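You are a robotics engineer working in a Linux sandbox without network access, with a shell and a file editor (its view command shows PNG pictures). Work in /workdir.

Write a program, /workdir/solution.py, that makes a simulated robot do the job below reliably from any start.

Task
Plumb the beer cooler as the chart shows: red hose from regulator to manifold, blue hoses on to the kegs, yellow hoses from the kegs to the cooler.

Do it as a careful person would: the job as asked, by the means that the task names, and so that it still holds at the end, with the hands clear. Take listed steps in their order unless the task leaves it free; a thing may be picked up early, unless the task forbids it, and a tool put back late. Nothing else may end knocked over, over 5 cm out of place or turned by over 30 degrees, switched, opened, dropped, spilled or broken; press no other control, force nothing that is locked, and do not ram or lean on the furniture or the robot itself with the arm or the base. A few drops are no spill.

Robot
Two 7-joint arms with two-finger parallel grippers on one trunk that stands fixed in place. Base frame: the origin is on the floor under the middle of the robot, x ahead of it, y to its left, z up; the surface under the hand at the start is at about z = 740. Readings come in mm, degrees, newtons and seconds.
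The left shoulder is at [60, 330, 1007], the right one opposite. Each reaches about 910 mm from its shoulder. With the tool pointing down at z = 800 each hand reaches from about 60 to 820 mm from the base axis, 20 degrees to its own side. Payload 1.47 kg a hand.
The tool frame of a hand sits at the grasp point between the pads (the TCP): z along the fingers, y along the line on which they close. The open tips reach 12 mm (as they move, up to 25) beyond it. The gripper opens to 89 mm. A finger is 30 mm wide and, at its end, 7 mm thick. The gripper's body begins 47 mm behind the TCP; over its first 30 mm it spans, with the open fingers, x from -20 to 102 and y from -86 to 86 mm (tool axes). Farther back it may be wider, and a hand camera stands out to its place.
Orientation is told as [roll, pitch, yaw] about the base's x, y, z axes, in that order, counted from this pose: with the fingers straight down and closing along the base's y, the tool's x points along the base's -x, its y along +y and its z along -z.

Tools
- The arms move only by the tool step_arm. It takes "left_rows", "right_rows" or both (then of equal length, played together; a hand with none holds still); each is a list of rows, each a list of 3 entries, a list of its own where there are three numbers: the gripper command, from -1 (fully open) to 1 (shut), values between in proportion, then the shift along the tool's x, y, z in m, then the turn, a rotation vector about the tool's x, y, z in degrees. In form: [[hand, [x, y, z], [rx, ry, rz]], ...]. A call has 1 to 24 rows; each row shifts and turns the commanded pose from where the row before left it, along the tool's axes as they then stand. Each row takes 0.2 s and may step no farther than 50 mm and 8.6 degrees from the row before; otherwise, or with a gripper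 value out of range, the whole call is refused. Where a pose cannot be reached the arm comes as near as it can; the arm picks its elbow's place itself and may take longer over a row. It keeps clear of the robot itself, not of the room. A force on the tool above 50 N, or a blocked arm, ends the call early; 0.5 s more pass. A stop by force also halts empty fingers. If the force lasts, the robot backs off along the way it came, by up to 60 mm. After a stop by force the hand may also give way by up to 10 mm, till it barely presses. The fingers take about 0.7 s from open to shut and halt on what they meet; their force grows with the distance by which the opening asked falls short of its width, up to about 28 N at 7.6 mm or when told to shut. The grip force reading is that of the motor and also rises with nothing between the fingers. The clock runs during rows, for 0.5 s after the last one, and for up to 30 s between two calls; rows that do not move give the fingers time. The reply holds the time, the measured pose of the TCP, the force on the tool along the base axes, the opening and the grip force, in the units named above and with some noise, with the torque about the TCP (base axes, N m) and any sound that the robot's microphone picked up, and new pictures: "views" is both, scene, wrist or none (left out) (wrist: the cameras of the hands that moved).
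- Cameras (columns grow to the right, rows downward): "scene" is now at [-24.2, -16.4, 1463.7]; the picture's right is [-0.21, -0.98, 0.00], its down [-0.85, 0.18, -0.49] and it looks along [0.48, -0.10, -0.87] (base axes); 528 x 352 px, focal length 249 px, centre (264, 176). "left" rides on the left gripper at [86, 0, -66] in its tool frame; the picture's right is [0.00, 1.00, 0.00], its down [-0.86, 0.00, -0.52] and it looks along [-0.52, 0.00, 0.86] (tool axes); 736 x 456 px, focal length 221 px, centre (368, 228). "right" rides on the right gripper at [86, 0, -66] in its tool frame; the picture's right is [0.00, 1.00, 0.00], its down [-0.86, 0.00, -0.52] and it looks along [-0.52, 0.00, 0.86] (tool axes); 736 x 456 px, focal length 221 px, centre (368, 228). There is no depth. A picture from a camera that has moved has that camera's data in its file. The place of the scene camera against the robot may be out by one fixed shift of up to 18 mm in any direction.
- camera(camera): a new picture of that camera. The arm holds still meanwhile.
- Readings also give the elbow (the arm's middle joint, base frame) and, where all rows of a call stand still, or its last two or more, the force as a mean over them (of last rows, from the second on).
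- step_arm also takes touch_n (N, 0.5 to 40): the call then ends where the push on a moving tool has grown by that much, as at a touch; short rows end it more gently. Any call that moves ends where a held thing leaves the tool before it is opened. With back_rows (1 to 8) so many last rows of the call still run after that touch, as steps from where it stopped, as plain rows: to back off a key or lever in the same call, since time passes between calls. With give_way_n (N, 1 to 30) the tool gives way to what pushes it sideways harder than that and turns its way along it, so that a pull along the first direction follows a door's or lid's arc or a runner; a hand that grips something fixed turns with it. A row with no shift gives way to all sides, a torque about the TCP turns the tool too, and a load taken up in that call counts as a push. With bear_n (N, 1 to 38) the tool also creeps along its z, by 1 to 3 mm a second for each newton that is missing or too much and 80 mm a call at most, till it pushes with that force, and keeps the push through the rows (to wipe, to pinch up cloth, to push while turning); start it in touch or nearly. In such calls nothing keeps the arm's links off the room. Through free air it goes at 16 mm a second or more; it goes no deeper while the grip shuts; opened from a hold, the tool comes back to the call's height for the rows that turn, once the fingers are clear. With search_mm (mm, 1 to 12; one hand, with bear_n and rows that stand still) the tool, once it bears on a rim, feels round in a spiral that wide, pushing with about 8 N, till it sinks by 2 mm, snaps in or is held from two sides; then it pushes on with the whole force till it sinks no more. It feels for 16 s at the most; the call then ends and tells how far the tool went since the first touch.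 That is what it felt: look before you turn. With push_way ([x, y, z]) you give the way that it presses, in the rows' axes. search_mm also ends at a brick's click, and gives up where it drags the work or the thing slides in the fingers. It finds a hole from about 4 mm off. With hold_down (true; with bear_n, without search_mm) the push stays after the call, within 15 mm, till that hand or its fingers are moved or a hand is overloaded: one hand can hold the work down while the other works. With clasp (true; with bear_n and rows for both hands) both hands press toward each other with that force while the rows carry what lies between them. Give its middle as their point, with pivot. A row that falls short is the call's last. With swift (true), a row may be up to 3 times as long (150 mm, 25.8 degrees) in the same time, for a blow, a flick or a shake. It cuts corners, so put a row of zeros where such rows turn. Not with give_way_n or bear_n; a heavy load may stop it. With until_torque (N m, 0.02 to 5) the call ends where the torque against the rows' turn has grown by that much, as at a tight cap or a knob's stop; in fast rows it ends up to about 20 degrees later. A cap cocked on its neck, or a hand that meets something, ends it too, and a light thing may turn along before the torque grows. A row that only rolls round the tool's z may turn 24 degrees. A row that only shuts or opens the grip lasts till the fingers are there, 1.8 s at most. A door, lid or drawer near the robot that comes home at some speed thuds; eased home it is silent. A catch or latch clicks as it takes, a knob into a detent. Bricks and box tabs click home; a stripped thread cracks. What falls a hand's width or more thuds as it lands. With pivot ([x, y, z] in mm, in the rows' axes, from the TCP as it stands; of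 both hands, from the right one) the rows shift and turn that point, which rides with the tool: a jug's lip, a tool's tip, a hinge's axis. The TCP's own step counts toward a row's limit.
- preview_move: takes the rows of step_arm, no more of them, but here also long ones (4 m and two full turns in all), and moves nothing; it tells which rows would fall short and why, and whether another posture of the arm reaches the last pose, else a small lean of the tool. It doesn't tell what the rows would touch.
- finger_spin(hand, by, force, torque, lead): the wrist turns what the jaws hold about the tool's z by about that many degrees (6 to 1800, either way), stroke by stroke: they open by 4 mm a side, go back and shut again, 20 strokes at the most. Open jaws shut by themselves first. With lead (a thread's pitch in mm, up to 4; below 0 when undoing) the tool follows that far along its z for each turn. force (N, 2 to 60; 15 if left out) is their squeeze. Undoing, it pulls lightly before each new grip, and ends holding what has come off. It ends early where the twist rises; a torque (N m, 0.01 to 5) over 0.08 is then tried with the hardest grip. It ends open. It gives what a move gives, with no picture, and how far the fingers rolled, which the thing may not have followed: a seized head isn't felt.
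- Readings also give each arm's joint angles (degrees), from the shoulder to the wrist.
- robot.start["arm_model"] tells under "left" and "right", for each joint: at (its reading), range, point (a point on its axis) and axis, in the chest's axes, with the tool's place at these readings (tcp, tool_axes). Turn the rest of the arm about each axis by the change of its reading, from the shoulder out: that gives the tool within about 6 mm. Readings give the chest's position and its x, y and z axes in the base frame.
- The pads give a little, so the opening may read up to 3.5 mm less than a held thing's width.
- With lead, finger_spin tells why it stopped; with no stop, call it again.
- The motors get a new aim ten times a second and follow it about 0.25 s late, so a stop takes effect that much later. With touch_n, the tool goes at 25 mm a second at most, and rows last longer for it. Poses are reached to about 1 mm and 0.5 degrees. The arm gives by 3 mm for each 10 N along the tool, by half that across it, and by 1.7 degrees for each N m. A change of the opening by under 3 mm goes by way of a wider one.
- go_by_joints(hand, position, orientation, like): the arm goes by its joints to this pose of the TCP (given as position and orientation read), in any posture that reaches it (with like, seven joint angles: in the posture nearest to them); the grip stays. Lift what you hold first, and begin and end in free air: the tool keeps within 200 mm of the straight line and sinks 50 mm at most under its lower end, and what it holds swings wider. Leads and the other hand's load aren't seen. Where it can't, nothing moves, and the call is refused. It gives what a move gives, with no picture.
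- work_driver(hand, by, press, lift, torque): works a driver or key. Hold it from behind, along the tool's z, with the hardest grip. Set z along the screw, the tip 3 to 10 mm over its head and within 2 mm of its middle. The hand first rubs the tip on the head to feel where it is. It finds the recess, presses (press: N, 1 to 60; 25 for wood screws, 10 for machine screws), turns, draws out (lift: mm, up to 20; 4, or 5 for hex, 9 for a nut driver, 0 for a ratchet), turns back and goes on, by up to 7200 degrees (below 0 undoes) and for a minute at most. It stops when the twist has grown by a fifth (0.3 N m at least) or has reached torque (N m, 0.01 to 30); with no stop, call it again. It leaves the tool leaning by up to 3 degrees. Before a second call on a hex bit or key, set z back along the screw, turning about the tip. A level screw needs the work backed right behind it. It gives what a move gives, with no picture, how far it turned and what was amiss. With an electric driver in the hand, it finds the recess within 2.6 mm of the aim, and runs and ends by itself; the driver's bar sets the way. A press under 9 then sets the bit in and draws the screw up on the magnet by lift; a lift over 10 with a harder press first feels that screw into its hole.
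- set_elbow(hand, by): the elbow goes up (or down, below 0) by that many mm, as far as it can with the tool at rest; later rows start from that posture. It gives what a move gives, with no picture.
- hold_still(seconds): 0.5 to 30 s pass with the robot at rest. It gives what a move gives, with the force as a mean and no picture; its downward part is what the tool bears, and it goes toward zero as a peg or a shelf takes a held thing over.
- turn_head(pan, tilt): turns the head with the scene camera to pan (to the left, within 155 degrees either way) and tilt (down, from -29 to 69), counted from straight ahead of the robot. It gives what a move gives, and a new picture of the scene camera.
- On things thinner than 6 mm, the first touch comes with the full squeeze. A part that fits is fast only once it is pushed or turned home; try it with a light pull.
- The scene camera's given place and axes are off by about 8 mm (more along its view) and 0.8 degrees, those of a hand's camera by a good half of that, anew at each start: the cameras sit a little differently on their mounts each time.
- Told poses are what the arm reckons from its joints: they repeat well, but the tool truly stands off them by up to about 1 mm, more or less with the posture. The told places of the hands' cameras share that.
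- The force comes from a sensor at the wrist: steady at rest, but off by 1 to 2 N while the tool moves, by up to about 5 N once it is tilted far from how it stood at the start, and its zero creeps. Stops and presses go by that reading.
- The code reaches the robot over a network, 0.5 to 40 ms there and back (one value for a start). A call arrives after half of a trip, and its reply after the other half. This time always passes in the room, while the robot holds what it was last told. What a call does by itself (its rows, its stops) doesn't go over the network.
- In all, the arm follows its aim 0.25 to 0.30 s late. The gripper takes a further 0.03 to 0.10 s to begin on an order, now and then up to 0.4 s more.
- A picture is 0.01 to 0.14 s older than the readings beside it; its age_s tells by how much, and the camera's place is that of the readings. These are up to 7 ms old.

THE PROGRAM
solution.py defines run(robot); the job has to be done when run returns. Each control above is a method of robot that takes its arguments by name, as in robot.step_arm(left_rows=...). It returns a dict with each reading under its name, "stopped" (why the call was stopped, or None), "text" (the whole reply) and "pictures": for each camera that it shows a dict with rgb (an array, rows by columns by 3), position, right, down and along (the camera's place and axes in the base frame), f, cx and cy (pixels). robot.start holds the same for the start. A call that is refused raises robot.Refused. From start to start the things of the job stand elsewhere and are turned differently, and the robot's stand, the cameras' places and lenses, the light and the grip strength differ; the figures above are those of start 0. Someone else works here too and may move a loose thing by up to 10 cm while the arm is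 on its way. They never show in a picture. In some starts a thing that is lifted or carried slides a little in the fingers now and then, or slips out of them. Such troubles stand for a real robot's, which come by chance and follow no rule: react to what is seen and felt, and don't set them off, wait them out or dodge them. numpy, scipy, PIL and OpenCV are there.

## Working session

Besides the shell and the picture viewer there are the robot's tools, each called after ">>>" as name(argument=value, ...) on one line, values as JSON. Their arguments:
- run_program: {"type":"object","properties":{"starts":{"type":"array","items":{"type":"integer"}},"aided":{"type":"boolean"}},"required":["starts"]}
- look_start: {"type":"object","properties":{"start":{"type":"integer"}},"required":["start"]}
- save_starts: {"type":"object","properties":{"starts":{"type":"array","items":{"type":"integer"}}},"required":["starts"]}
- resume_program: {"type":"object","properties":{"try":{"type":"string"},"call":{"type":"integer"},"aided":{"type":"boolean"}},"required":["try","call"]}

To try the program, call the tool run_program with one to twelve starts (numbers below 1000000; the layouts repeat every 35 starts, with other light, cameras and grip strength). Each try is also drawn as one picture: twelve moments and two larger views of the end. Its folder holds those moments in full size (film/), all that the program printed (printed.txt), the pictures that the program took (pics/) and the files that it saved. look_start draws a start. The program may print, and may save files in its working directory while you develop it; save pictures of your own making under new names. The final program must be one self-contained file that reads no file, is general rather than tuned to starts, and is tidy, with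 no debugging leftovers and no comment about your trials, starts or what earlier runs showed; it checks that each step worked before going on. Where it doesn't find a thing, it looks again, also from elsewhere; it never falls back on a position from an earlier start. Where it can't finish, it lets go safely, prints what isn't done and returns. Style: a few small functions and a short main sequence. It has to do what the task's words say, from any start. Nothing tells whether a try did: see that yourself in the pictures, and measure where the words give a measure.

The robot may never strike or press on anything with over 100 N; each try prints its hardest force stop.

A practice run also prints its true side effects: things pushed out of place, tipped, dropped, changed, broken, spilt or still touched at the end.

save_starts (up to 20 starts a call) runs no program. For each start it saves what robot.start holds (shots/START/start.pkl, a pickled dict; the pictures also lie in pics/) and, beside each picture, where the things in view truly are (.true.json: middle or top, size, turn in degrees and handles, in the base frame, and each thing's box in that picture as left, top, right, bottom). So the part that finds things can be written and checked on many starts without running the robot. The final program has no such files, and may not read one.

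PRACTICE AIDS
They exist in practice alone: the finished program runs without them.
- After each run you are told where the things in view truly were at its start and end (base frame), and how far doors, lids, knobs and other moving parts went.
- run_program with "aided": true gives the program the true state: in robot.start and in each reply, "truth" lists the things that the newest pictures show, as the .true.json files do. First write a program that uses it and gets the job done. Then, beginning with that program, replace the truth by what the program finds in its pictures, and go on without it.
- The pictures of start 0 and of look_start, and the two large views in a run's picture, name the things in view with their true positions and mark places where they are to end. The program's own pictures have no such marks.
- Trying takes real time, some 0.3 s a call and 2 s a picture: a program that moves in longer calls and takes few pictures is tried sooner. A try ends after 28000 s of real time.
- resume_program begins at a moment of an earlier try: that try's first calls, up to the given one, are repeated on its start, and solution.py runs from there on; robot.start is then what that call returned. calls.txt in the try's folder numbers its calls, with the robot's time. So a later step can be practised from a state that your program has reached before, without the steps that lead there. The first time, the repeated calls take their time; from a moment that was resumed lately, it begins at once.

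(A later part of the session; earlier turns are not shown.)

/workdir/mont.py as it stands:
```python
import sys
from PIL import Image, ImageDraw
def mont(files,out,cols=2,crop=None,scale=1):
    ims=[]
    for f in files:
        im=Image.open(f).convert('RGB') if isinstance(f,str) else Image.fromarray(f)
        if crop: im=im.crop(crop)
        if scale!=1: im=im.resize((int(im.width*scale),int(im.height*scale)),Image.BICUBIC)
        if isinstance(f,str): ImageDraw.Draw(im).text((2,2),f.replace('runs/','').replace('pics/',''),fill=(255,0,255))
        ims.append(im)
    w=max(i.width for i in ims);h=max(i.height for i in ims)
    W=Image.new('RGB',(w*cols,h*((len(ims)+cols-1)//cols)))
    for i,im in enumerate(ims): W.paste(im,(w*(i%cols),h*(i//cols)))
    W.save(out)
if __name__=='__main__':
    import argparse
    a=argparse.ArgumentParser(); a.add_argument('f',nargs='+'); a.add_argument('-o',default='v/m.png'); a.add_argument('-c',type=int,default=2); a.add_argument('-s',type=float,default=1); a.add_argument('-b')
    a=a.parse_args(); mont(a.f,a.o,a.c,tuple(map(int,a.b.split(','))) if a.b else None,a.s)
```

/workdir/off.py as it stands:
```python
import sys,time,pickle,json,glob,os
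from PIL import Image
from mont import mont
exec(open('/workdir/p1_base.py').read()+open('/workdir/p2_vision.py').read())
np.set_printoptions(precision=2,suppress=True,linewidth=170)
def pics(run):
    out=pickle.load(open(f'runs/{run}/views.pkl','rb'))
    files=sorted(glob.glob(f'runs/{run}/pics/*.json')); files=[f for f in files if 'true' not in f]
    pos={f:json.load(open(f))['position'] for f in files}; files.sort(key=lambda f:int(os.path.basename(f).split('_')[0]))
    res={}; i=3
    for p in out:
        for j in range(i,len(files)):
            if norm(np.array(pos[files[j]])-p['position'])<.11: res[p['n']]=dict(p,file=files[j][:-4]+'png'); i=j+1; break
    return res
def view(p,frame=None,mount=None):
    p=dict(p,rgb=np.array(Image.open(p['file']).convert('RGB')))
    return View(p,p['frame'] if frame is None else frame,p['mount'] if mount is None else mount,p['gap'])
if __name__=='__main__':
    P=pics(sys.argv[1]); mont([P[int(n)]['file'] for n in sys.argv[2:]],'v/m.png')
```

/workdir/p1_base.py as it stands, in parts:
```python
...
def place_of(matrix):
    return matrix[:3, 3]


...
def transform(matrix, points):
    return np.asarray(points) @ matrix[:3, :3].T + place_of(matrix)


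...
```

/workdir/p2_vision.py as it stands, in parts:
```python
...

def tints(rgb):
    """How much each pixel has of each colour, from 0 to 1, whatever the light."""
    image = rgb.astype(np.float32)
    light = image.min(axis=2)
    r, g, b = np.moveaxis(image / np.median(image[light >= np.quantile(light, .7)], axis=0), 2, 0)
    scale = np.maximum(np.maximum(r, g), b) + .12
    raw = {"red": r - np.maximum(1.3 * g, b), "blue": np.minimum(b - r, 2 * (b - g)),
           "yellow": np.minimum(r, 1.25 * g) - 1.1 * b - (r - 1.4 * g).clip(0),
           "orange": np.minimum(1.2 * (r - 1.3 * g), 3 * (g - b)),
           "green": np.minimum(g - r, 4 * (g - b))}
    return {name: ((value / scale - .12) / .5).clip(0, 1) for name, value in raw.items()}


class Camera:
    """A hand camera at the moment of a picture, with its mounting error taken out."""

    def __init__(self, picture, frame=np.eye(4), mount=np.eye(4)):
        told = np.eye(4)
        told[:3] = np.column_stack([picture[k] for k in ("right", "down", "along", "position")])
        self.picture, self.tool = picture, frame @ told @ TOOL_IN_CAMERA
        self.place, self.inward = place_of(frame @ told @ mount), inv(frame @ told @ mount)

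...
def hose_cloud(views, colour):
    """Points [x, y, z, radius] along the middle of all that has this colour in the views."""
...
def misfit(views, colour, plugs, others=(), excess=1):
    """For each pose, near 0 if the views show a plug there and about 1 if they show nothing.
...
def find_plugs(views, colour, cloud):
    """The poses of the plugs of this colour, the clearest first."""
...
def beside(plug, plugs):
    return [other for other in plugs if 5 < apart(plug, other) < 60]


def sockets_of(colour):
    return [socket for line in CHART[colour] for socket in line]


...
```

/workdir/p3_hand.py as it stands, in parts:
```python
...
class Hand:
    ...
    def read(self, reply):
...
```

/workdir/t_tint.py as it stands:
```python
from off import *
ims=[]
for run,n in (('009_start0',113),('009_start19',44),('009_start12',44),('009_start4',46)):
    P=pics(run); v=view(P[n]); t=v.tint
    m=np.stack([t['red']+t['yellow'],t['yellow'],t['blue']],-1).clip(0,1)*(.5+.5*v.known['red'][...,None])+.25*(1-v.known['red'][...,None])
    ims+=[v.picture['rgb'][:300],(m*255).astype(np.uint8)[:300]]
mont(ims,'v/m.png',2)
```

View /workdir/v/m.png

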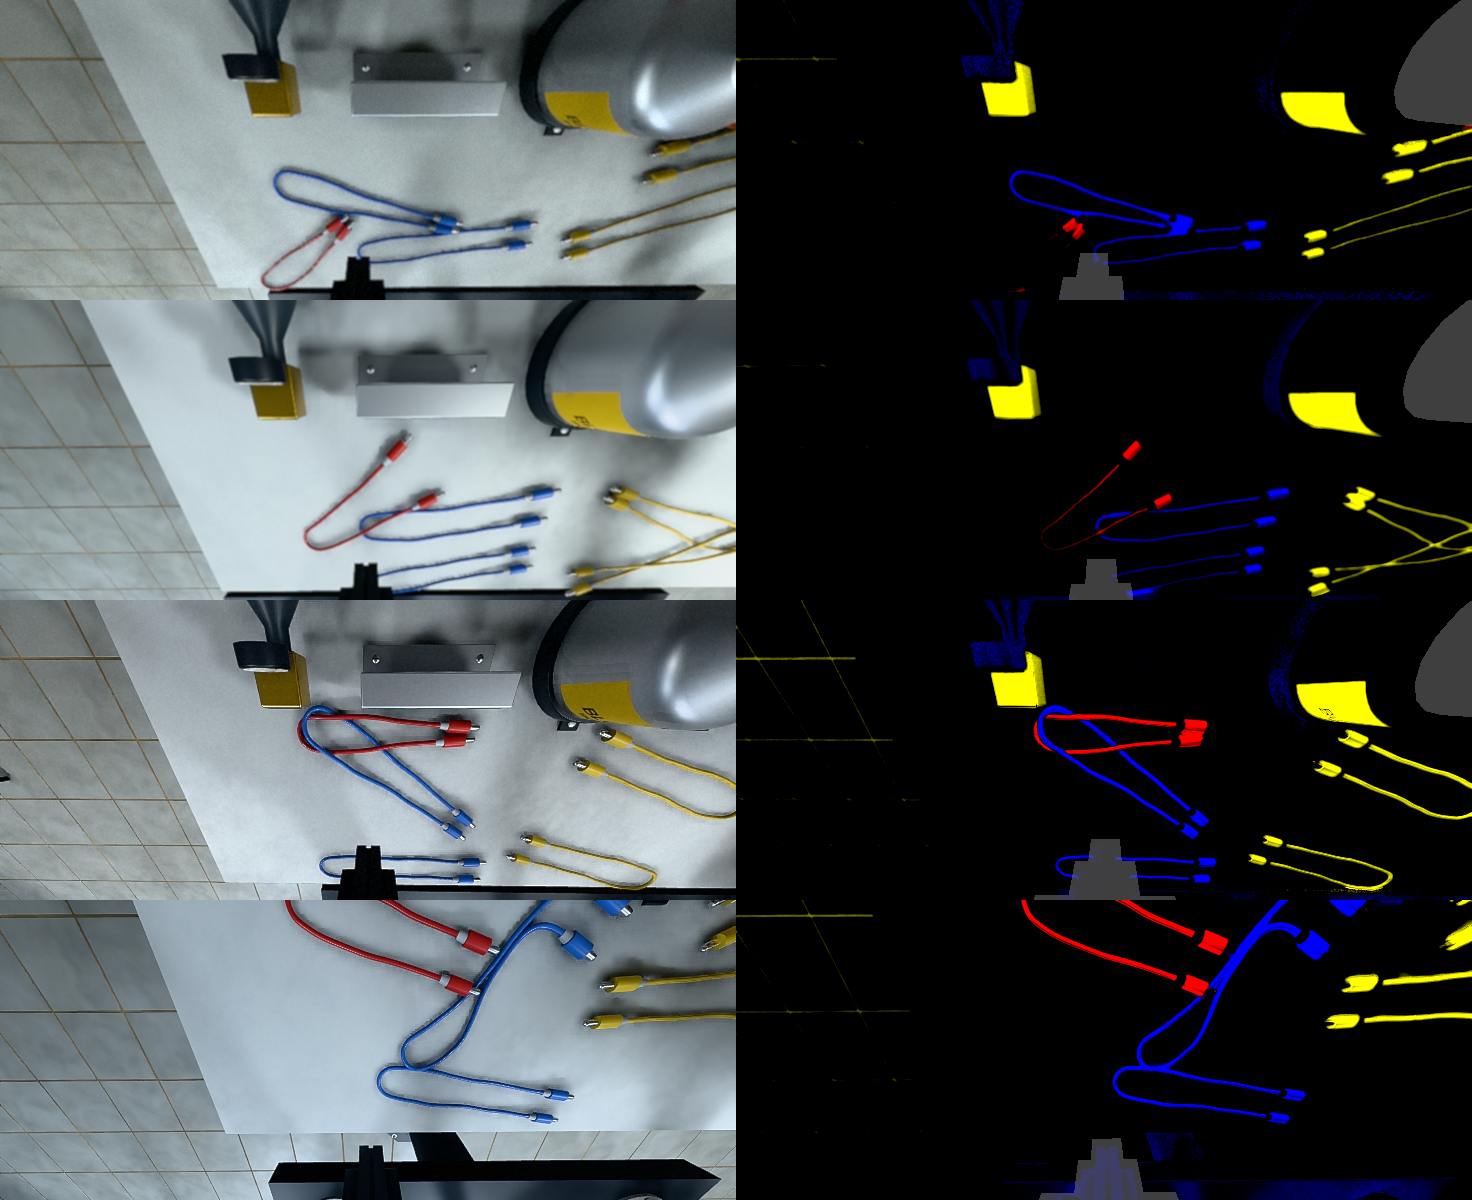

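```bash
cd /workdir && python3 - <<'E'
s=open('p2_vision.py').read()
a=s.index('def tints'); b=s.index('class Camera')
s=s[:a]+'''def tints(rgb):
    """How much each pixel has of each colour, from 0 to 1, whatever the light and the blur."""
    image = rgb.astype(np.float32)
    light = image.min(axis=2)
    r, g, b = np.moveaxis(image / np.median(image[light >= np.quantile(light, .7)], axis=0), 2, 0)
    hues = {"red": r - g - 1.5 * (g - b).clip(0), "blue": np.minimum(b - r, 2.5 * (b - g)),
            "yellow": np.minimum(r, g) - b - (r - 1.4 * g + .4 * b).clip(0),
            "orange": np.minimum(1.2 * (r - 1.3 * g), 3 * (g - b)), "green": np.minimum(g - r, 4 * (g - b))}
    maps = {}
    for name, hue in hues.items():
        tint = cv2.morphologyEx(hue / (np.max([r, g, b], 0) + .25) - .08, cv2.MORPH_CLOSE, np.ones((3, 3)))
        maps[name] = (1.25 * tint / cv2.dilate(tint, np.ones((7, 7))).clip(.25) - .1).clip(0, 1)
    return maps


'''+s[b:]
open('p2_vision.py','w').write(s)
E
cat >> off.py <<'E'
import re
def surveys(runs):
    for run in runs:
        P=pics(run); last=None
        for k,t in enumerate(open(f'runs/{run}/log.txt').read().split('SURVEY')[1:]):
            col=t.split()[0]; ps=[P[int(n)] for n in re.findall(r'V(\d+)',t.split('\n')[0])]
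            T=[];pairs=set()
            for p in ps:
                cur=[]
                for x in p['truth'] or []:
                    if x['name']==col+' hose plug':
                        c=transform(p['frame'],x['centre']); i=next((i for i,q in enumerate(T) if norm(q-c)<6),None)
                        if i is None: T.append(c); i=len(T)-1
                        cur.append(i)
                if len(cur)==len(sockets_of(col)): pairs={frozenset(cur[i:i+2]) for i in range(0,len(cur),2)}
            key=np.array(T).sum(0); rep=rep+1 if last is not None and norm(key-last)<6 else 0; last=key
            if rep<2: yield run,k,col,ps,np.array(T).reshape(-1,3),pairs
E
cat > t_det.py <<'E'
from off import *
from multiprocessing import Pool
cv2.setNumThreads(1)
def one(a):
    run,k,col,ps,T,pairs=a
    vs=[view(p) for p in ps]; plugs=find_plugs(vs,col,hose_cloud(vs,col)); out=[]; good=[]
    for p in plugs:
        e=transform(inv(p),T)-(2,0,0); e=e[norm(e,axis=1).argmin()]; m=misfit(vs,col,[p],beside(p,plugs))[0]
        if norm(e)>3.3 and p[2,3]<35 or norm(e)>6: out.append(f"{'FALSE' if norm(e)>9 else 'off'} {place_of(p).round()} m{m:.2f} e{e.round()}")
        else: good.append(m)
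    for q in T:
        if q[2]<35 and all(norm(q-place_of(p))>9 for p in plugs): out.append(f'MISS {q.round()}')
    if out: print(run,k,col,*out,flush=True)
    return good
G=sum(Pool(2).map(one,list(surveys([os.path.basename(d) for a in sys.argv[1:] for d in sorted(glob.glob('runs/'+a+'*'))]))),[])
print(len(G),np.quantile(G,[.5,.9,.97,1]))
E
export OMP_NUM_THREADS=1 OPENBLAS_NUM_THREADS=1; python3 t_tint.py; time python3 t_det.py 009
```

```text
009_start0 6 blue off [-164.  124.   10.] m0.33 e[-0.  5. -3.] MISS [-176.  124.    8.]
009_start0 7 blue off [-165.  124.   10.] m0.31 e[ 2.  4. -3.] MISS [-176.  124.    8.]
009_start12 0 red MISS [-23. 144.   8.]
009_start12 1 red off [-37. 148.   8.] m0.33 e[ 1. -3.  1.] MISS [-23. 144.   8.]
009_start0 8 blue off [-166.  125.    9.] m0.33 e[ 4.  6. -2.] FALSE [-362.  247.   19.] m0.34 e[-120.   62. -179.] MISS [-176.  124.    8.]
009_start18 5 blue FALSE [-426. -338.   28.] m0.36 e[328. 227. 270.] FALSE [-401. -333.   47.] m0.30 e[-411.  -14. -224.] FALSE [-413. -303.   43.] m0.32 e[-373.  -89. -236.] MISS [-137.   49.    8.] MISS [-327.  142. -267.]
009_start18 6 blue FALSE [-439. -412.   12.] m0.37 e[-221. -544. -233.] MISS [-327.  143. -267.]
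009_start18 7 blue FALSE [-428. -349.   25.] m0.36 e[484. 316. -38.] FALSE [-411. -362.   37.] m0.40 e[434. 391. 104.] MISS [-327.  143. -267.]
009_start18 3 blue FALSE [-424. -362.   26.] m0.33 e[269. -36. 385.] FALSE [-426. -319.   33.] m0.46 e[ 337. -165.  231.] FALSE [-438. -343.   14.] m0.40 e[-412.   11.  224.] FALSE [-434. -410.   16.] m0.36 e[-370. -352.   79.] MISS [-115.   -6.    8.] MISS [-78.  13.   8.] MISS [-269.  126.    8.] MISS [-229.  142.    8.]
009_start18 18 yellow MISS [  37. -284.   10.]
009_start18 19 yellow MISS [  37. -284.   10.]
009_start18 4 blue FALSE [-437. -365.   20.] m0.29 e[251. 201. 396.] FALSE [-420. -371.   31.] m0.40 e[430. 217. 153.] FALSE [-427. -329.   29.] m0.36 e[368.  97. 286.] MISS [-137.   49.    8.] MISS [-274.  125.    8.] MISS [-241.  149.    8.]
009_start19 5 red FALSE [-12. 364.  29.] m0.24 e[ -4.   6. -23.] FALSE [-17. 358.  34.] m0.32 e[ 5. 11. 14.] MISS [ -8. 376.   9.]
009_start19 7 blue off [-342.   25.   12.] m0.27 e[-2.  0. -4.] MISS [-385. -244. -731.] MISS [-345. -245. -729.]
009_start19 8 blue FALSE [-372.  346.   16.] m0.34 e[-206.  197. -152.] MISS [-342.   26.    9.] MISS [-385. -244. -731.] MISS [-345. -245. -729.]
009_start19 18 yellow off [-116. -130.   11.] m0.38 e[ 4.  2. -2.] MISS [-126. -128.    9.]
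009_start19 19 yellow off [-123. -131.    8.] m0.23 e[-1.  4.  1.] MISS [-109. -133.    9.]
009_start19 20 yellow off [-121. -133.   10.] m0.30 e[ 3.  5. -1.] MISS [-109. -133.    9.]
009_start4 6 blue FALSE [-444. -256.   10.] m0.45 e[ 233. -207.   45.] MISS [-27.  51.   8.]
009_start4 1 red FALSE [-13. 252.  29.] m0.40 e[12. -6. 17.] MISS [ -9. 254.   8.]
009_start4 2 red off [-15. 252.  12.] m0.13 e[ 5.  2. -1.]
009_start9 6 blue off [-168.  -28.    8.] m0.29 e[ 1. -4. -0.] MISS [-155.  -24.    8.]
009_start9 7 blue off [-168.  -28.    8.] m0.30 e[ 1. -4. -0.] MISS [-156.  -25.    8.]
009_start9 8 blue off [-166.  -26.    8.] m0.35 e[ 1. -7. -0.] MISS [-156.  -24.    8.]
009_start4 9 blue FALSE [ -7. 150. 102.] m0.29 e[ -3.  -5. -52.] MISS [ -3. 133.   8.]
009_start9 9 blue FALSE [-162.  -25.   12.] m0.38 e[-10.  -2.  -1.] MISS [-172.  -32.    8.]
009_start9 10 blue MISS [-266.  280.    8.] MISS [-348.  237.    9.] MISS [-348.  218.    8.] MISS [-266.   59.    9.]
009_start9 11 blue MISS [-227.   -7.    8.] MISS [-208.  -11.    8.]
009_start9 12 blue off [-222.   -4.   11.] m0.33 e[ 3.  7. -4.] MISS [-232.   -8.    8.] MISS [-214.   -7.    8.]
009_start4 10 blue FALSE [-12. 152. 102.] m0.32 e[  5.  -7. -52.] MISS [ -3. 133.   8.]
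009_start9 13 blue MISS [-232.   -8.    8.]
009_start4 11 blue FALSE [-422.  144.   36.] m0.27 e[268. -35. 308.] MISS [ -3. 133.   8.]
009_start4 18 yellow MISS [-20. -79.   8.]
009_start4 19 yellow MISS [-20. -79.   8.]
009_start4 22 yellow MISS [  69. -265.    8.]
009_start4 23 yellow MISS [  69. -265.    8.]
265 [0.08 0.12 0.16 0.35]
real	1m4.257s
user	2m3.633s
sys	0m0.909s
```

```bash
cd /workdir && ls && cat build.sh && cat p1_base.py && cat p2_vision.py
```

```text
__pycache__
build.sh
cal0.py
cal004.pkl
cal1.py
dev.py
dv.py
exp.py
kin.py
lib0.py
lib1.py
mont.py
off.py
p1_base.py
p2_vision.py
p3_hand.py
p4_act.py
pics
runs
seg.py
shots
solution.py
start0
story.py
t_cal.py
t_det.py
t_fit.py
t_tint.py
t_vis.py
v
wire.py
#!/bin/sh
cat p1_base.py p2_vision.py p3_hand.py p4_act.py > solution.py
[ "$1" = final ] || cat dev.py >> solution.py
python3 -m py_compile solution.py
"""Plumbs the beer cooler: finds each hose with the hand cameras and pushes its plugs home.

Lengths are in mm and angles in degrees. Once the equipment has been found, all poses are in
its frame: the origin is on the table before keg 1, x points into the sockets and z up.
"""
import itertools
from collections import namedtuple
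from contextlib import suppress

import cv2
import numpy as np
from numpy.linalg import inv, norm
from scipy.optimize import least_squares
from scipy.spatial import cKDTree
from scipy.spatial.transform import Rotation

CHART = {"red": [("regulator", "manifold CO2")],
         "blue": [("manifold GAZ 1", "keg 1 GAZ"), ("manifold GAZ 2", "keg 2 GAZ")],
         "yellow": [("keg 1 BIERE", "cooler 1"), ("keg 2 BIERE", "cooler 2")]}
PARTNER = {a: b for lines in CHART.values() for line in lines for a, b in (line, line[::-1])}
SOCKETS = {"regulator": (0, 350, 50), "manifold CO2": (0, 245, 50),
           "manifold GAZ 1": (0, 195, 50), "manifold GAZ 2": (0, 145, 50),
           "keg 1 GAZ": (28, 24, 188), "keg 1 BIERE": (28, -24, 188),
           "keg 2 GAZ": (28, -146, 188), "keg 2 BIERE": (28, -194, 188),
           "cooler 1": (0, -341, 50), "cooler 2": (0, -409, 50)}
# Solids are boxes with rounded edges: low corner, high corner, radius added all round.
FIXTURES = {"regulator": ((0, 330, 30), (40, 370, 76), 0),
            "gauge": ((20, 330, 76), (36, 370, 120), 0),
            "bottle": ((70, 350, 50), (260, 350, 50), 32),
            "manifold": ((0, 122, 30), (30, 268, 76), 0),
            "manifold foot": ((4, 122, 0), (55, 268, 30), 0),
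            "keg 1": ((54, 0, 0), (54, 0, 115), 64),
            "keg 2": ((54, -170, 0), (54, -170, 115), 64),
            "lug 1": ((-27, -10, 0), (-10, 10, 6), 0),
            "lug 2": ((-27, -180, 0), (-10, -160, 6), 0),
            "coupler 1": ((28, -46, 172), (72, 46, 214), 0),
            "coupler 2": ((28, -216, 172), (72, -124, 214), 0),
            "cooler block": ((0, -435, 30), (50, -315, 76), 0),
            "cooler": ((45, -465, 0), (230, -285, 225), 0),
            "chart": ((235, -240, 195), (260, 130, 480), 0)}
HOSE_LENGTH = {"red": 384, "blue": 528, "yellow": 528}
HOSE_RADIUS, BARREL_RADIUS = 3.0, 8.0
# Places along a plug's axis, counted from the middle of its coloured barrel.
TAIL, BARREL_BACK, BARREL_FRONT, TIP = -24.5, -14.0, 14.0, 28.5
FINGERTIP = 25.0
TABLE_HEIGHT = 740.0
SAFE_HEIGHT = 255.0


# ---------------------------------------------------------------- geometry

def pose(place=(0, 0, 0), turn=(0, 0, 0)):
    """A 4 x 4 pose from a place and [roll, pitch, yaw]."""
    matrix = np.eye(4)
    matrix[:3, :3] = Rotation.from_euler("xyz", turn, degrees=True).as_matrix()
    matrix[:3, 3] = place
    return matrix


def tool(place, turn=(0, 0, 0)):
    """A tool pose; with no turn the fingers point down."""
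    return pose(place, turn) @ np.diag([-1, 1, -1, 1])


def shifted(matrix, x=0, y=0, z=0):
    return pose((x, y, z)) @ matrix


def place_of(matrix):
    return matrix[:3, 3]


def apart(a, b):
    return norm(place_of(a) - place_of(b))


def transform(matrix, points):
    return np.asarray(points) @ matrix[:3, :3].T + place_of(matrix)


def unit(vectors):
    return vectors / (norm(vectors, axis=-1, keepdims=True) + 1e-9)


def bearing(vector):
    return np.degrees(np.arctan2(vector[1], vector[0]))


def wrap(angle, middle=0):
    return (angle - middle + 180) % 360 - 180 + middle


def turn_between(a, b):
    """The rotation vector, in the axes of a, that turns a into b."""
    return Rotation.from_matrix(a[:3, :3].T @ b[:3, :3]).as_rotvec(degrees=True)


def blend(a, b, share):
    matrix = pose(place_of(a) + share * (place_of(b) - place_of(a)))
    turn = Rotation.from_rotvec(share * turn_between(a, b), degrees=True)
    matrix[:3, :3] = a[:3, :3] @ turn.as_matrix()
    return matrix


def turned(matrix, turn, about):
    """The pose turned by [roll, pitch, yaw] about a point."""
    return pose(about, turn) @ pose(-np.asarray(about)) @ matrix


def spun(matrix, yaw):
    return turned(matrix, (0, 0, yaw), place_of(matrix))


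def distance_to(solids, points):
    """Signed distance from each point to the nearest solid."""
    nearest = np.full(np.shape(points)[:-1], np.inf)
    for low, high, radius in solids:
        out = np.maximum(np.subtract(low, points), np.subtract(points, high))
        nearest = np.minimum(nearest, norm(out.clip(0), axis=-1) + out.max(-1).clip(None, 0) - radius)
    return nearest


def lattice(solid, count=2):
    """Points spread through a solid's box."""
    low, high, radius = solid
    spans = np.linspace(np.subtract(low, radius), np.add(high, radius), count).T
    return np.array(list(itertools.product(*spans)))


def gripper_solids(gap):
    """The gripper in its tool frame: two fingertips, then fingers, links, body, wrist, camera."""
    half = gap / 2
    parts = [((-15, half, 6), (15, half + 7, FINGERTIP)), ((-16, half, -22), (16, half + 13, 6)),
             ((-16, half, -36), (16, half + 26, -14)), ((-16, 8, -47), (16, half + 44, -32))]
    pairs = [((x0, min(s * y0, s * y1), z0), (x1, max(s * y0, s * y1), z1), 0)
             for (x0, y0, z0), (x1, y1, z1) in parts for s in (1, -1)]
    return pairs + [((-25, -52, -250), (25, 52, -47), 0), ((-40, -44, -250), (40, 44, -110), 0),
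                    ((25, -14, -250), (66, 14, -80), 0), ((66, -14, -250), (102, 14, -50), 0)]


# ---------------------------------------------------------------- pictures

TOOL_IN_CAMERA = inv(np.array([[0, -.856, -.517, 86.4], [1, 0, 0, 0],
                               [0, -.517, .856, -66.4], [0, 0, 0, 1]]))


def tints(rgb):
    """How much each pixel has of each colour, from 0 to 1, whatever the light and the blur."""
    image = rgb.astype(np.float32)
    light = image.min(axis=2)
    r, g, b = np.moveaxis(image / np.median(image[light >= np.quantile(light, .7)], axis=0), 2, 0)
    hues = {"red": r - g - 1.5 * (g - b).clip(0), "blue": np.minimum(b - r, 2.5 * (b - g)),
            "yellow": np.minimum(r, g) - b - (r - 1.4 * g + .4 * b).clip(0),
            "orange": np.minimum(1.2 * (r - 1.3 * g), 3 * (g - b)), "green": np.minimum(g - r, 4 * (g - b))}
    maps = {}
    for name, hue in hues.items():
        tint = cv2.morphologyEx(hue / (np.max([r, g, b], 0) + .25) - .08, cv2.MORPH_CLOSE, np.ones((3, 3)))
        maps[name] = (1.25 * tint / cv2.dilate(tint, np.ones((7, 7))).clip(.25) - .1).clip(0, 1)
    return maps


class Camera:
    """A hand camera at the moment of a picture, with its mounting error taken out."""

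    def __init__(self, picture, frame=np.eye(4), mount=np.eye(4)):
        told = np.eye(4)
        told[:3] = np.column_stack([picture[k] for k in ("right", "down", "along", "position")])
        self.picture, self.tool = picture, frame @ told @ TOOL_IN_CAMERA
        self.place, self.inward = place_of(frame @ told @ mount), inv(frame @ told @ mount)

    def pixel_size(self, points):
        return transform(self.inward, points)[..., 2] / self.picture["f"]

    def pixels(self, points):
        local = transform(self.inward, points)
        centre = np.array([self.picture["cx"], self.picture["cy"]]) - .5
        return local[..., :2] / local[..., 2:].clip(1) * self.picture["f"] + centre

    def rays(self, columns, rows):
        local = [columns + .5 - self.picture["cx"], rows + .5 - self.picture["cy"],
                 np.full(len(rows), self.picture["f"])]
        return np.column_stack(local) @ self.inward[:3, :3]

    def sample(self, image, points, outside=0):
        """The image's values where the points appear in it."""
        pixels = self.pixels(points).clip(-9, 9999).astype(np.float32)
        values = cv2.remap(image, pixels.reshape(-1, *pixels.shape[-2:]), None, cv2.INTER_LINEAR,
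                           borderValue=outside)
        return values.reshape(pixels.shape[:-1])

    def uncovered(self, solids, frame=np.eye(4)):
        """A mask that is 0 where the solids appear and 1 elsewhere."""
        mask = np.ones(self.picture["rgb"].shape[:2], np.float32)
        for low, high, radius in solids:
            ring = [radius * pose(turn=(0, 0, yaw))[:3, 0] for yaw in range(0, 360, 20)]
            points = (lattice((low, high, 0))[:, None] + ring).reshape(-1, 3)
            outline = self.pixels(transform(frame, points)).round().astype(np.int32)
            cv2.fillConvexPoly(mask, cv2.convexHull(outline), 0)
        return cv2.erode(mask, np.ones((3, 3)))


class View(Camera):
    """A picture with, for each hose colour, where it shows and where it could be told."""

    def __init__(self, picture, frame, mount, gap):
        super().__init__(picture, frame, mount)
        self.tint = tints(picture["rgb"])
        free = self.uncovered(gripper_solids(gap)[:8], self.tool)
        free[int(self.pixels(transform(self.tool, (20, 0, -47)))[1]):] = 0
        alike = {"red": ["keg 2"], "blue": [], "yellow": ["keg 1", "regulator"]}
        self.known = {colour: free * self.uncovered([FIXTURES[name] for name in names])
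                      for colour, names in alike.items()}


# ---------------------------------------------------------------- finding the equipment

def dark_spots(rgb):
    """High near small round dark spots, such as the sockets."""
    grey, best = np.log(rgb.max(axis=2).astype(np.float32) + 15), 0
    for size in (1.5, 2.5, 4):
        smooth = cv2.GaussianBlur(grey, (0, 0), size)
        xx, yy, xy = (cv2.Sobel(smooth, -1, *d) * size ** 2 / 4 for d in ((2, 0), (0, 2), (1, 1)))
        best = np.maximum(best, (xx + yy) / 2 - np.hypot((xx - yy) / 2, xy))
    return cv2.GaussianBlur(cv2.dilate((5 * best).clip(0, 1), np.ones((7, 7))), (0, 0), 2)


def rough_rig(pictures):
    """The equipment's [x, y, z, yaw] in the base frame, or None if it is not in the pictures."""
    marks = {"spots": list(SOCKETS.values()),
             "yellow": [(12, y, z) for y in (-42, 42) for z in (60, 90)] + [(10, 350, 76)],
             "orange": [(12, y, z) for y in (-212, -128) for z in (60, 90)],
             "green": [(50, y, z) for y in (-450, -300) for z in (110, 190)]}
    places = np.stack(np.meshgrid(np.arange(350., 800, 4), np.arange(-300., 300, 4)), -1)
    places = np.insert(places, 2, TABLE_HEIGHT, axis=2).reshape(-1, 1, 3)
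    seen = [(Camera(p), dict(tints(p["rgb"]), spots=dark_spots(p["rgb"]))) for p in pictures]
    best, rig = 1.2, None
    for yaw in np.arange(-12, 12.1, 1.5):
        score = sum(camera.sample(maps[name], places + transform(pose(turn=(0, 0, yaw)), points)).mean(1)
                    for camera, maps in seen for name, points in marks.items()) / len(seen)
        if score.max() > best:
            best, rig = score.max(), np.append(places[score.argmax(), 0], yaw)
    return rig


def find_hole(camera, socket, reach):
    """The pixel of the hole within reach mm of where the socket is expected, or None."""
    def face(half):
        z, y = np.mgrid[-3 * half:3 * half + 1, -3 * half:3 * half + 1] / 3
        return np.stack([0 * y, y, z], -1)
    disc = cv2.GaussianBlur((norm(face(8), axis=-1) > 3.6).astype(np.float32), (0, 0), 2.5)
    patch = camera.sample(camera.picture["rgb"].mean(2, np.float32), face(reach + 8) + socket)
    match = cv2.matchTemplate(patch, disc, cv2.TM_CCOEFF_NORMED)
    if patch.std() < 2 or match[2:-2, 2:-2].max() < max(.8, match.max()):
        return None
    peak = (match - match.max() + .03).clip(0)
    return camera.pixels(socket + np.tensordot(peak, face(reach)) / peak.sum())


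def fit_rig(shots, rig):
    """Fits the equipment's place and both camera mounts to the holes in (hand index, picture).

    Returns the base's pose in the equipment's frame and the mounts, or None if the fit is poor.
    """
    def unpack(v):
        return inv(pose(v[:3], (0, 0, v[3]))), [pose(m[:3], m[3:]) for m in v[4:].reshape(2, 6)]

    def cameras(v):
        frame, mounts = unpack(v)
        return [Camera(picture, frame, mounts[hand]) for hand, picture in shots]

    def errors(v):
        expected = [camera.pixels(sockets) for camera in cameras(v)]
        return np.concatenate([expected[i][j] - pixel for i, j, pixel in holes] + [.3 * (v - start) / spread])

    sockets = np.array(list(SOCKETS.values()), float)
    values = start = np.append(rig, np.zeros(12))
    spread = np.array([20, 20, .5, 3] + 2 * [6, 6, 6, .5, .5, .5])
    for reach in (18, 10, 5):
        holes = [(i, j, pixel) for i, camera in enumerate(cameras(values))
                 for j, socket in enumerate(sockets)
                 if (pixel := find_hole(camera, socket, reach)) is not None]
        values = least_squares(errors, values, loss="soft_l1", f_scale=.5).x
    misses = norm(errors(values)[:2 * len(holes)].reshape(-1, 2), axis=1)
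    good = [(shots[i][0], j) for (i, j, _), miss in zip(holes, misses) if miss < 1]
    enough = all(sum(hand == side for hand, _ in good) >= 15 for side in (0, 1))
    return unpack(values) if enough and len({j for _, j in good}) == len(sockets) else None


# ---------------------------------------------------------------- finding hoses and plugs

def hose_cloud(views, colour):
    """Points [x, y, z, radius] along the middle of all that has this colour in the views."""
    widths = [cv2.distanceTransform(np.uint8(view.tint[colour] > .5), cv2.DIST_L2, 5) for view in views]
    heights, found = np.arange(3., 215, 2), []
    for view, width in zip(views, widths):
        ridge = (width > 1) & (width > cv2.dilate(width, np.ones((3, 3))) - .3)
        rows, columns = np.nonzero(ridge * view.known[colour])
        _, spaced = np.unique(rows // 3 * 999 + columns // 3, return_index=True)
        rays = view.rays(columns[spaced], rows[spaced])
        rays = rays[unit(rays)[:, 2] < -.3]
        if not len(rays):
            continue
        points = view.place + rays[:, None] * ((heights - view.place[2]) / rays[:, 2:])[..., None]
        radii = np.array([v.sample(w, points) * v.pixel_size(points) for v, w in zip(views, widths)])
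        known = np.array([v.sample(v.known[colour], points) > .9 for v in views])
        agreed = np.where(known, (radii / radii[views.index(view)].clip(2)).clip(0, 1), .7)
        score = (agreed.mean(0) + agreed.min(0)) / 2 - .1 * (heights / 20).clip(0, 1)
        score[(known.sum(0) < 2) | (points[..., 0] > 120)] = 0
        best = np.arange(len(rays)), score.argmax(1)
        radius = np.where(known, radii, BARREL_RADIUS).min(0).clip(HOSE_RADIUS, BARREL_RADIUS)
        found.append(np.column_stack([points[best], radius[best]])[score[best] > .5])
    cloud = np.vstack(found + [np.empty((0, 4))])
    cloud = cloud[distance_to(FIXTURES.values(), cloud[:, :3]) > 2]
    return cloud[cKDTree(cloud[:, :3]).query_ball_point(cloud[:, :3], 6, return_length=True) >= 3]


def draw_plugs(view, plugs, rays):
    """For each plug pose, the colour that it would show along the rays, and its surroundings."""
    centre, axis = plugs[:, None, :3, 3] - view.place, plugs[:, None, :3, 0]
    cosine = (axis * rays).sum(-1).clip(-.99, .99)
    sine = np.sqrt(1 - cosine ** 2)
    across = abs((np.cross(centre, axis) * rays).sum(-1)) / sine
    along = (cosine * (centre * rays).sum(-1) - (centre * axis).sum(-1)) / sine ** 2
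    blur = 1 + 2 * view.pixel_size(centre + view.place).clip(0)

    def cover(back, front, radius):
        ends = (np.minimum(along - back, front - along) * sine
                + np.sqrt((radius ** 2 - across ** 2).clip(0)) * abs(cosine))
        return (ends / blur + .5).clip(0, 1) * ((radius - across) / blur + .5).clip(0, 1)

    hose, collar = cover(TAIL - 25, TAIL, HOSE_RADIUS), cover(TAIL, BARREL_BACK, 5)
    barrel, pin = cover(BARREL_BACK, BARREL_FRONT, BARREL_RADIUS), cover(BARREL_FRONT, TIP, 3)
    from_front = (barrel + (1 - barrel) * hose * (1 - collar)) * (1 - pin)
    from_behind = hose + (1 - hose) * barrel * (1 - collar)
    return (np.where(cosine < 0, from_front, from_behind),
            np.maximum(cover(TAIL - 14, TIP, 7), cover(BARREL_BACK - 5, BARREL_FRONT + 5, 12)))


def plug_rays(view, plugs):
    """For each plug pose, rays from the camera that cover it evenly."""
    along, across = np.mgrid[-42:31:1.5, -12:12.1:1.5].reshape(2, -1, 1)
    centre, axis = plugs[:, None, :3, 3] - view.place, plugs[:, None, :3, 0]
    return unit(centre + along * axis + across * unit(np.cross(centre, axis)))


def compare(view, colour, plugs, rays, others=()):
    """The colour drawn less the colour seen along the rays, and how much each ray counts."""
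    drawing, weight = draw_plugs(view, plugs, rays)
    for other in others:
        drawing = 1 - (1 - drawing) * (1 - draw_plugs(view, other[None], rays)[0])
    points = view.place + 100 * rays
    return drawing - view.sample(view.tint[colour], points), weight * view.sample(view.known[colour], points)


def misfit(views, colour, plugs, others=(), excess=1):
    """For each pose, near 0 if the views show a plug there and about 1 if they show nothing.

    With excess 0, more of the colour beside the plug is not held against it.
    """
    plugs = np.array(plugs)
    errors, weights = np.concatenate([compare(view, colour, plugs, plug_rays(view, plugs), others)
                                      for view in views], -1)
    return (2.5 * (weights * errors.clip(-excess) ** 2).sum(1) + 20) / (weights.sum(1) + 20)


def fit_plug(views, colour, guess, others=(), spread=(20, 20, 20, 10, 60)):
    """The plug pose that matches the views, near the guess by [x, y, z, pitch, yaw] of spread."""
    values, steps = np.zeros(5), np.diag([.3, .3, .3, 1, 1])
    for _ in range(12):
        trials = np.vstack([values, values + steps])
        plugs = np.array([guess @ pose(v[:3], (0, *v[3:])) for v in trials])
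        errors, weights = np.concatenate([compare(view, colour, plugs, plug_rays(view, plugs[:1]), others)
                                          for view in views], -1)
        sunk = (BARREL_RADIUS - plugs[:, 2, 3:] - plugs[:, 2, :1] * (BARREL_BACK, BARREL_FRONT)).clip(0)
        now, *nudged = np.hstack([errors * np.sqrt(weights[0]), trials / spread, sunk])
        change = np.linalg.lstsq((nudged - now).T / steps.diagonal(), -now, rcond=None)[0]
        values += change
        if norm(change / steps.diagonal()) < .15:
            break
    return guess @ pose(values[:3], (0, *values[3:]))


def upright(place, axis):
    """The pose without roll whose x lies along the axis."""
    return pose(place, (0, -np.degrees(np.arcsin(unit(axis)[2])), bearing(axis)))


def home_pose(socket):
    return pose(np.subtract(SOCKETS[socket], (BARREL_FRONT, 0, 0)))


def overlap(a, b):
    core = [(x, 0, 0) for x in range(-16, 17, 4)]
    return cKDTree(transform(a, core)).query(transform(b, core))[0].min() < 10


def find_plugs(views, colour, cloud):
    """The poses of the plugs of this colour, the clearest first."""
    turns = [pose(turn=(0, pitch, yaw)) for pitch in (0, -30, 30, 60) for yaw in range(0, 360, 24)]
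    seeds, fits, plugs = [], [], []
    for point in sorted(cloud[cloud[:, 3] > 5.3], key=lambda point: -point[3]):
        if len(seeds) < 24 and all(norm(point[:3] - seed) > 8 for seed in seeds):
            seeds.append(point[:3])
    for seed in seeds:
        guesses = [shifted(turn, *seed) for turn in turns]
        fits.append(fit_plug(views, colour, guesses[misfit(views, colour, guesses).argmin()]))
        fits.append(fit_plug(views, colour, fits[-1] @ pose(turn=(0, 0, 180))))
    while fits and len(plugs) < len(sockets_of(colour)):
        errors = [misfit(views, colour, [fit], beside(fit, plugs))[0] for fit in fits]
        if min(errors) > .4:
            break
        plugs.append(fits[np.argmin(errors)])
        fits = [fit for fit in fits if not overlap(fit, plugs[-1])]
    plugs = [fit_plug(views, colour, plug, beside(plug, plugs)) for plug in plugs]
    return [settled(plug) for plug in plugs]


def settled(plug):
    """The plug's pose without roll, and flat on the table if it nearly is."""
    flat = plug[2, 3] + abs(plug[2, 0]) * BARREL_FRONT < BARREL_RADIUS + 2.2
    return upright((*plug[:2, 3], BARREL_RADIUS if flat else plug[2, 3]), plug[:3, 0] * (1, 1, not flat))


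def beside(plug, plugs):
    return [other for other in plugs if 5 < apart(plug, other) < 60]


def sockets_of(colour):
    return [socket for line in CHART[colour] for socket in line]


def trace_hose(views, colour, plug, others):
    """Follows the hose from a plug by beam search.

    Returns the best path as far as it is clear, and for each other plug the cost and the path
    of the best way of the right length to it.
    """
    step, length, random = 6, HOSE_LENGTH[colour], np.random.default_rng(0)
    maps = [np.where(view.known[colour], np.tanh(2.5 * cv2.GaussianBlur(view.tint[colour], (0, 0), 1)), .8)
            .astype(np.float32) for view in views]
    paths = transform(plug, [[(TAIL + step, 0, 0), (TAIL, 0, 0)]])
    costs, clear, ways = np.zeros(1), paths[0], [(np.inf, None)] * len(others)
    for count in range(1, int(1.1 * length / step)):
        heading = unit(paths[:, -1] - paths[:, -2])[:, None]
        options = unit(heading + random.normal(size=(len(paths), 24, 3)) * np.linspace(0, .4, 24)[:, None])
        points = paths[:, -1:] + step * options
        gaps = 1 - np.mean([view.sample(m, points, .8) for view, m in zip(views, maps)], 0)
        total = (costs[:, None] + gaps + np.square(options - heading).sum(-1)
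                 + .1 * (HOSE_RADIUS - points[..., 2]).clip(0, 3)).ravel()
        order, points = total.argsort(), points.reshape(-1, 3)
        _, first = np.unique((points[order] // 2.5) @ (1, 1e3, 1e6), return_index=True)
        keep = order[np.sort(first)[:500]]
        paths, costs = np.concatenate([paths[keep // 24], points[keep, None]], 1), total[keep]
        if count <= 40 and costs[0] < 3 + .3 * count:
            clear = paths[0]
        for i, other in enumerate(others):
            miss = norm(paths[:, -2:] - transform(other, [(TAIL - step, 0, 0), (TAIL, 0, 0)]), axis=-1)
            arrival = (costs / count * length / step + (miss.max(1) - 4).clip(0)
                       + ((count * step - length) / 8) ** 2)
            if arrival.min() < ways[i][0]:
                ways[i] = arrival.min(), paths[arrival.argmin()]
    return clear, ways
```

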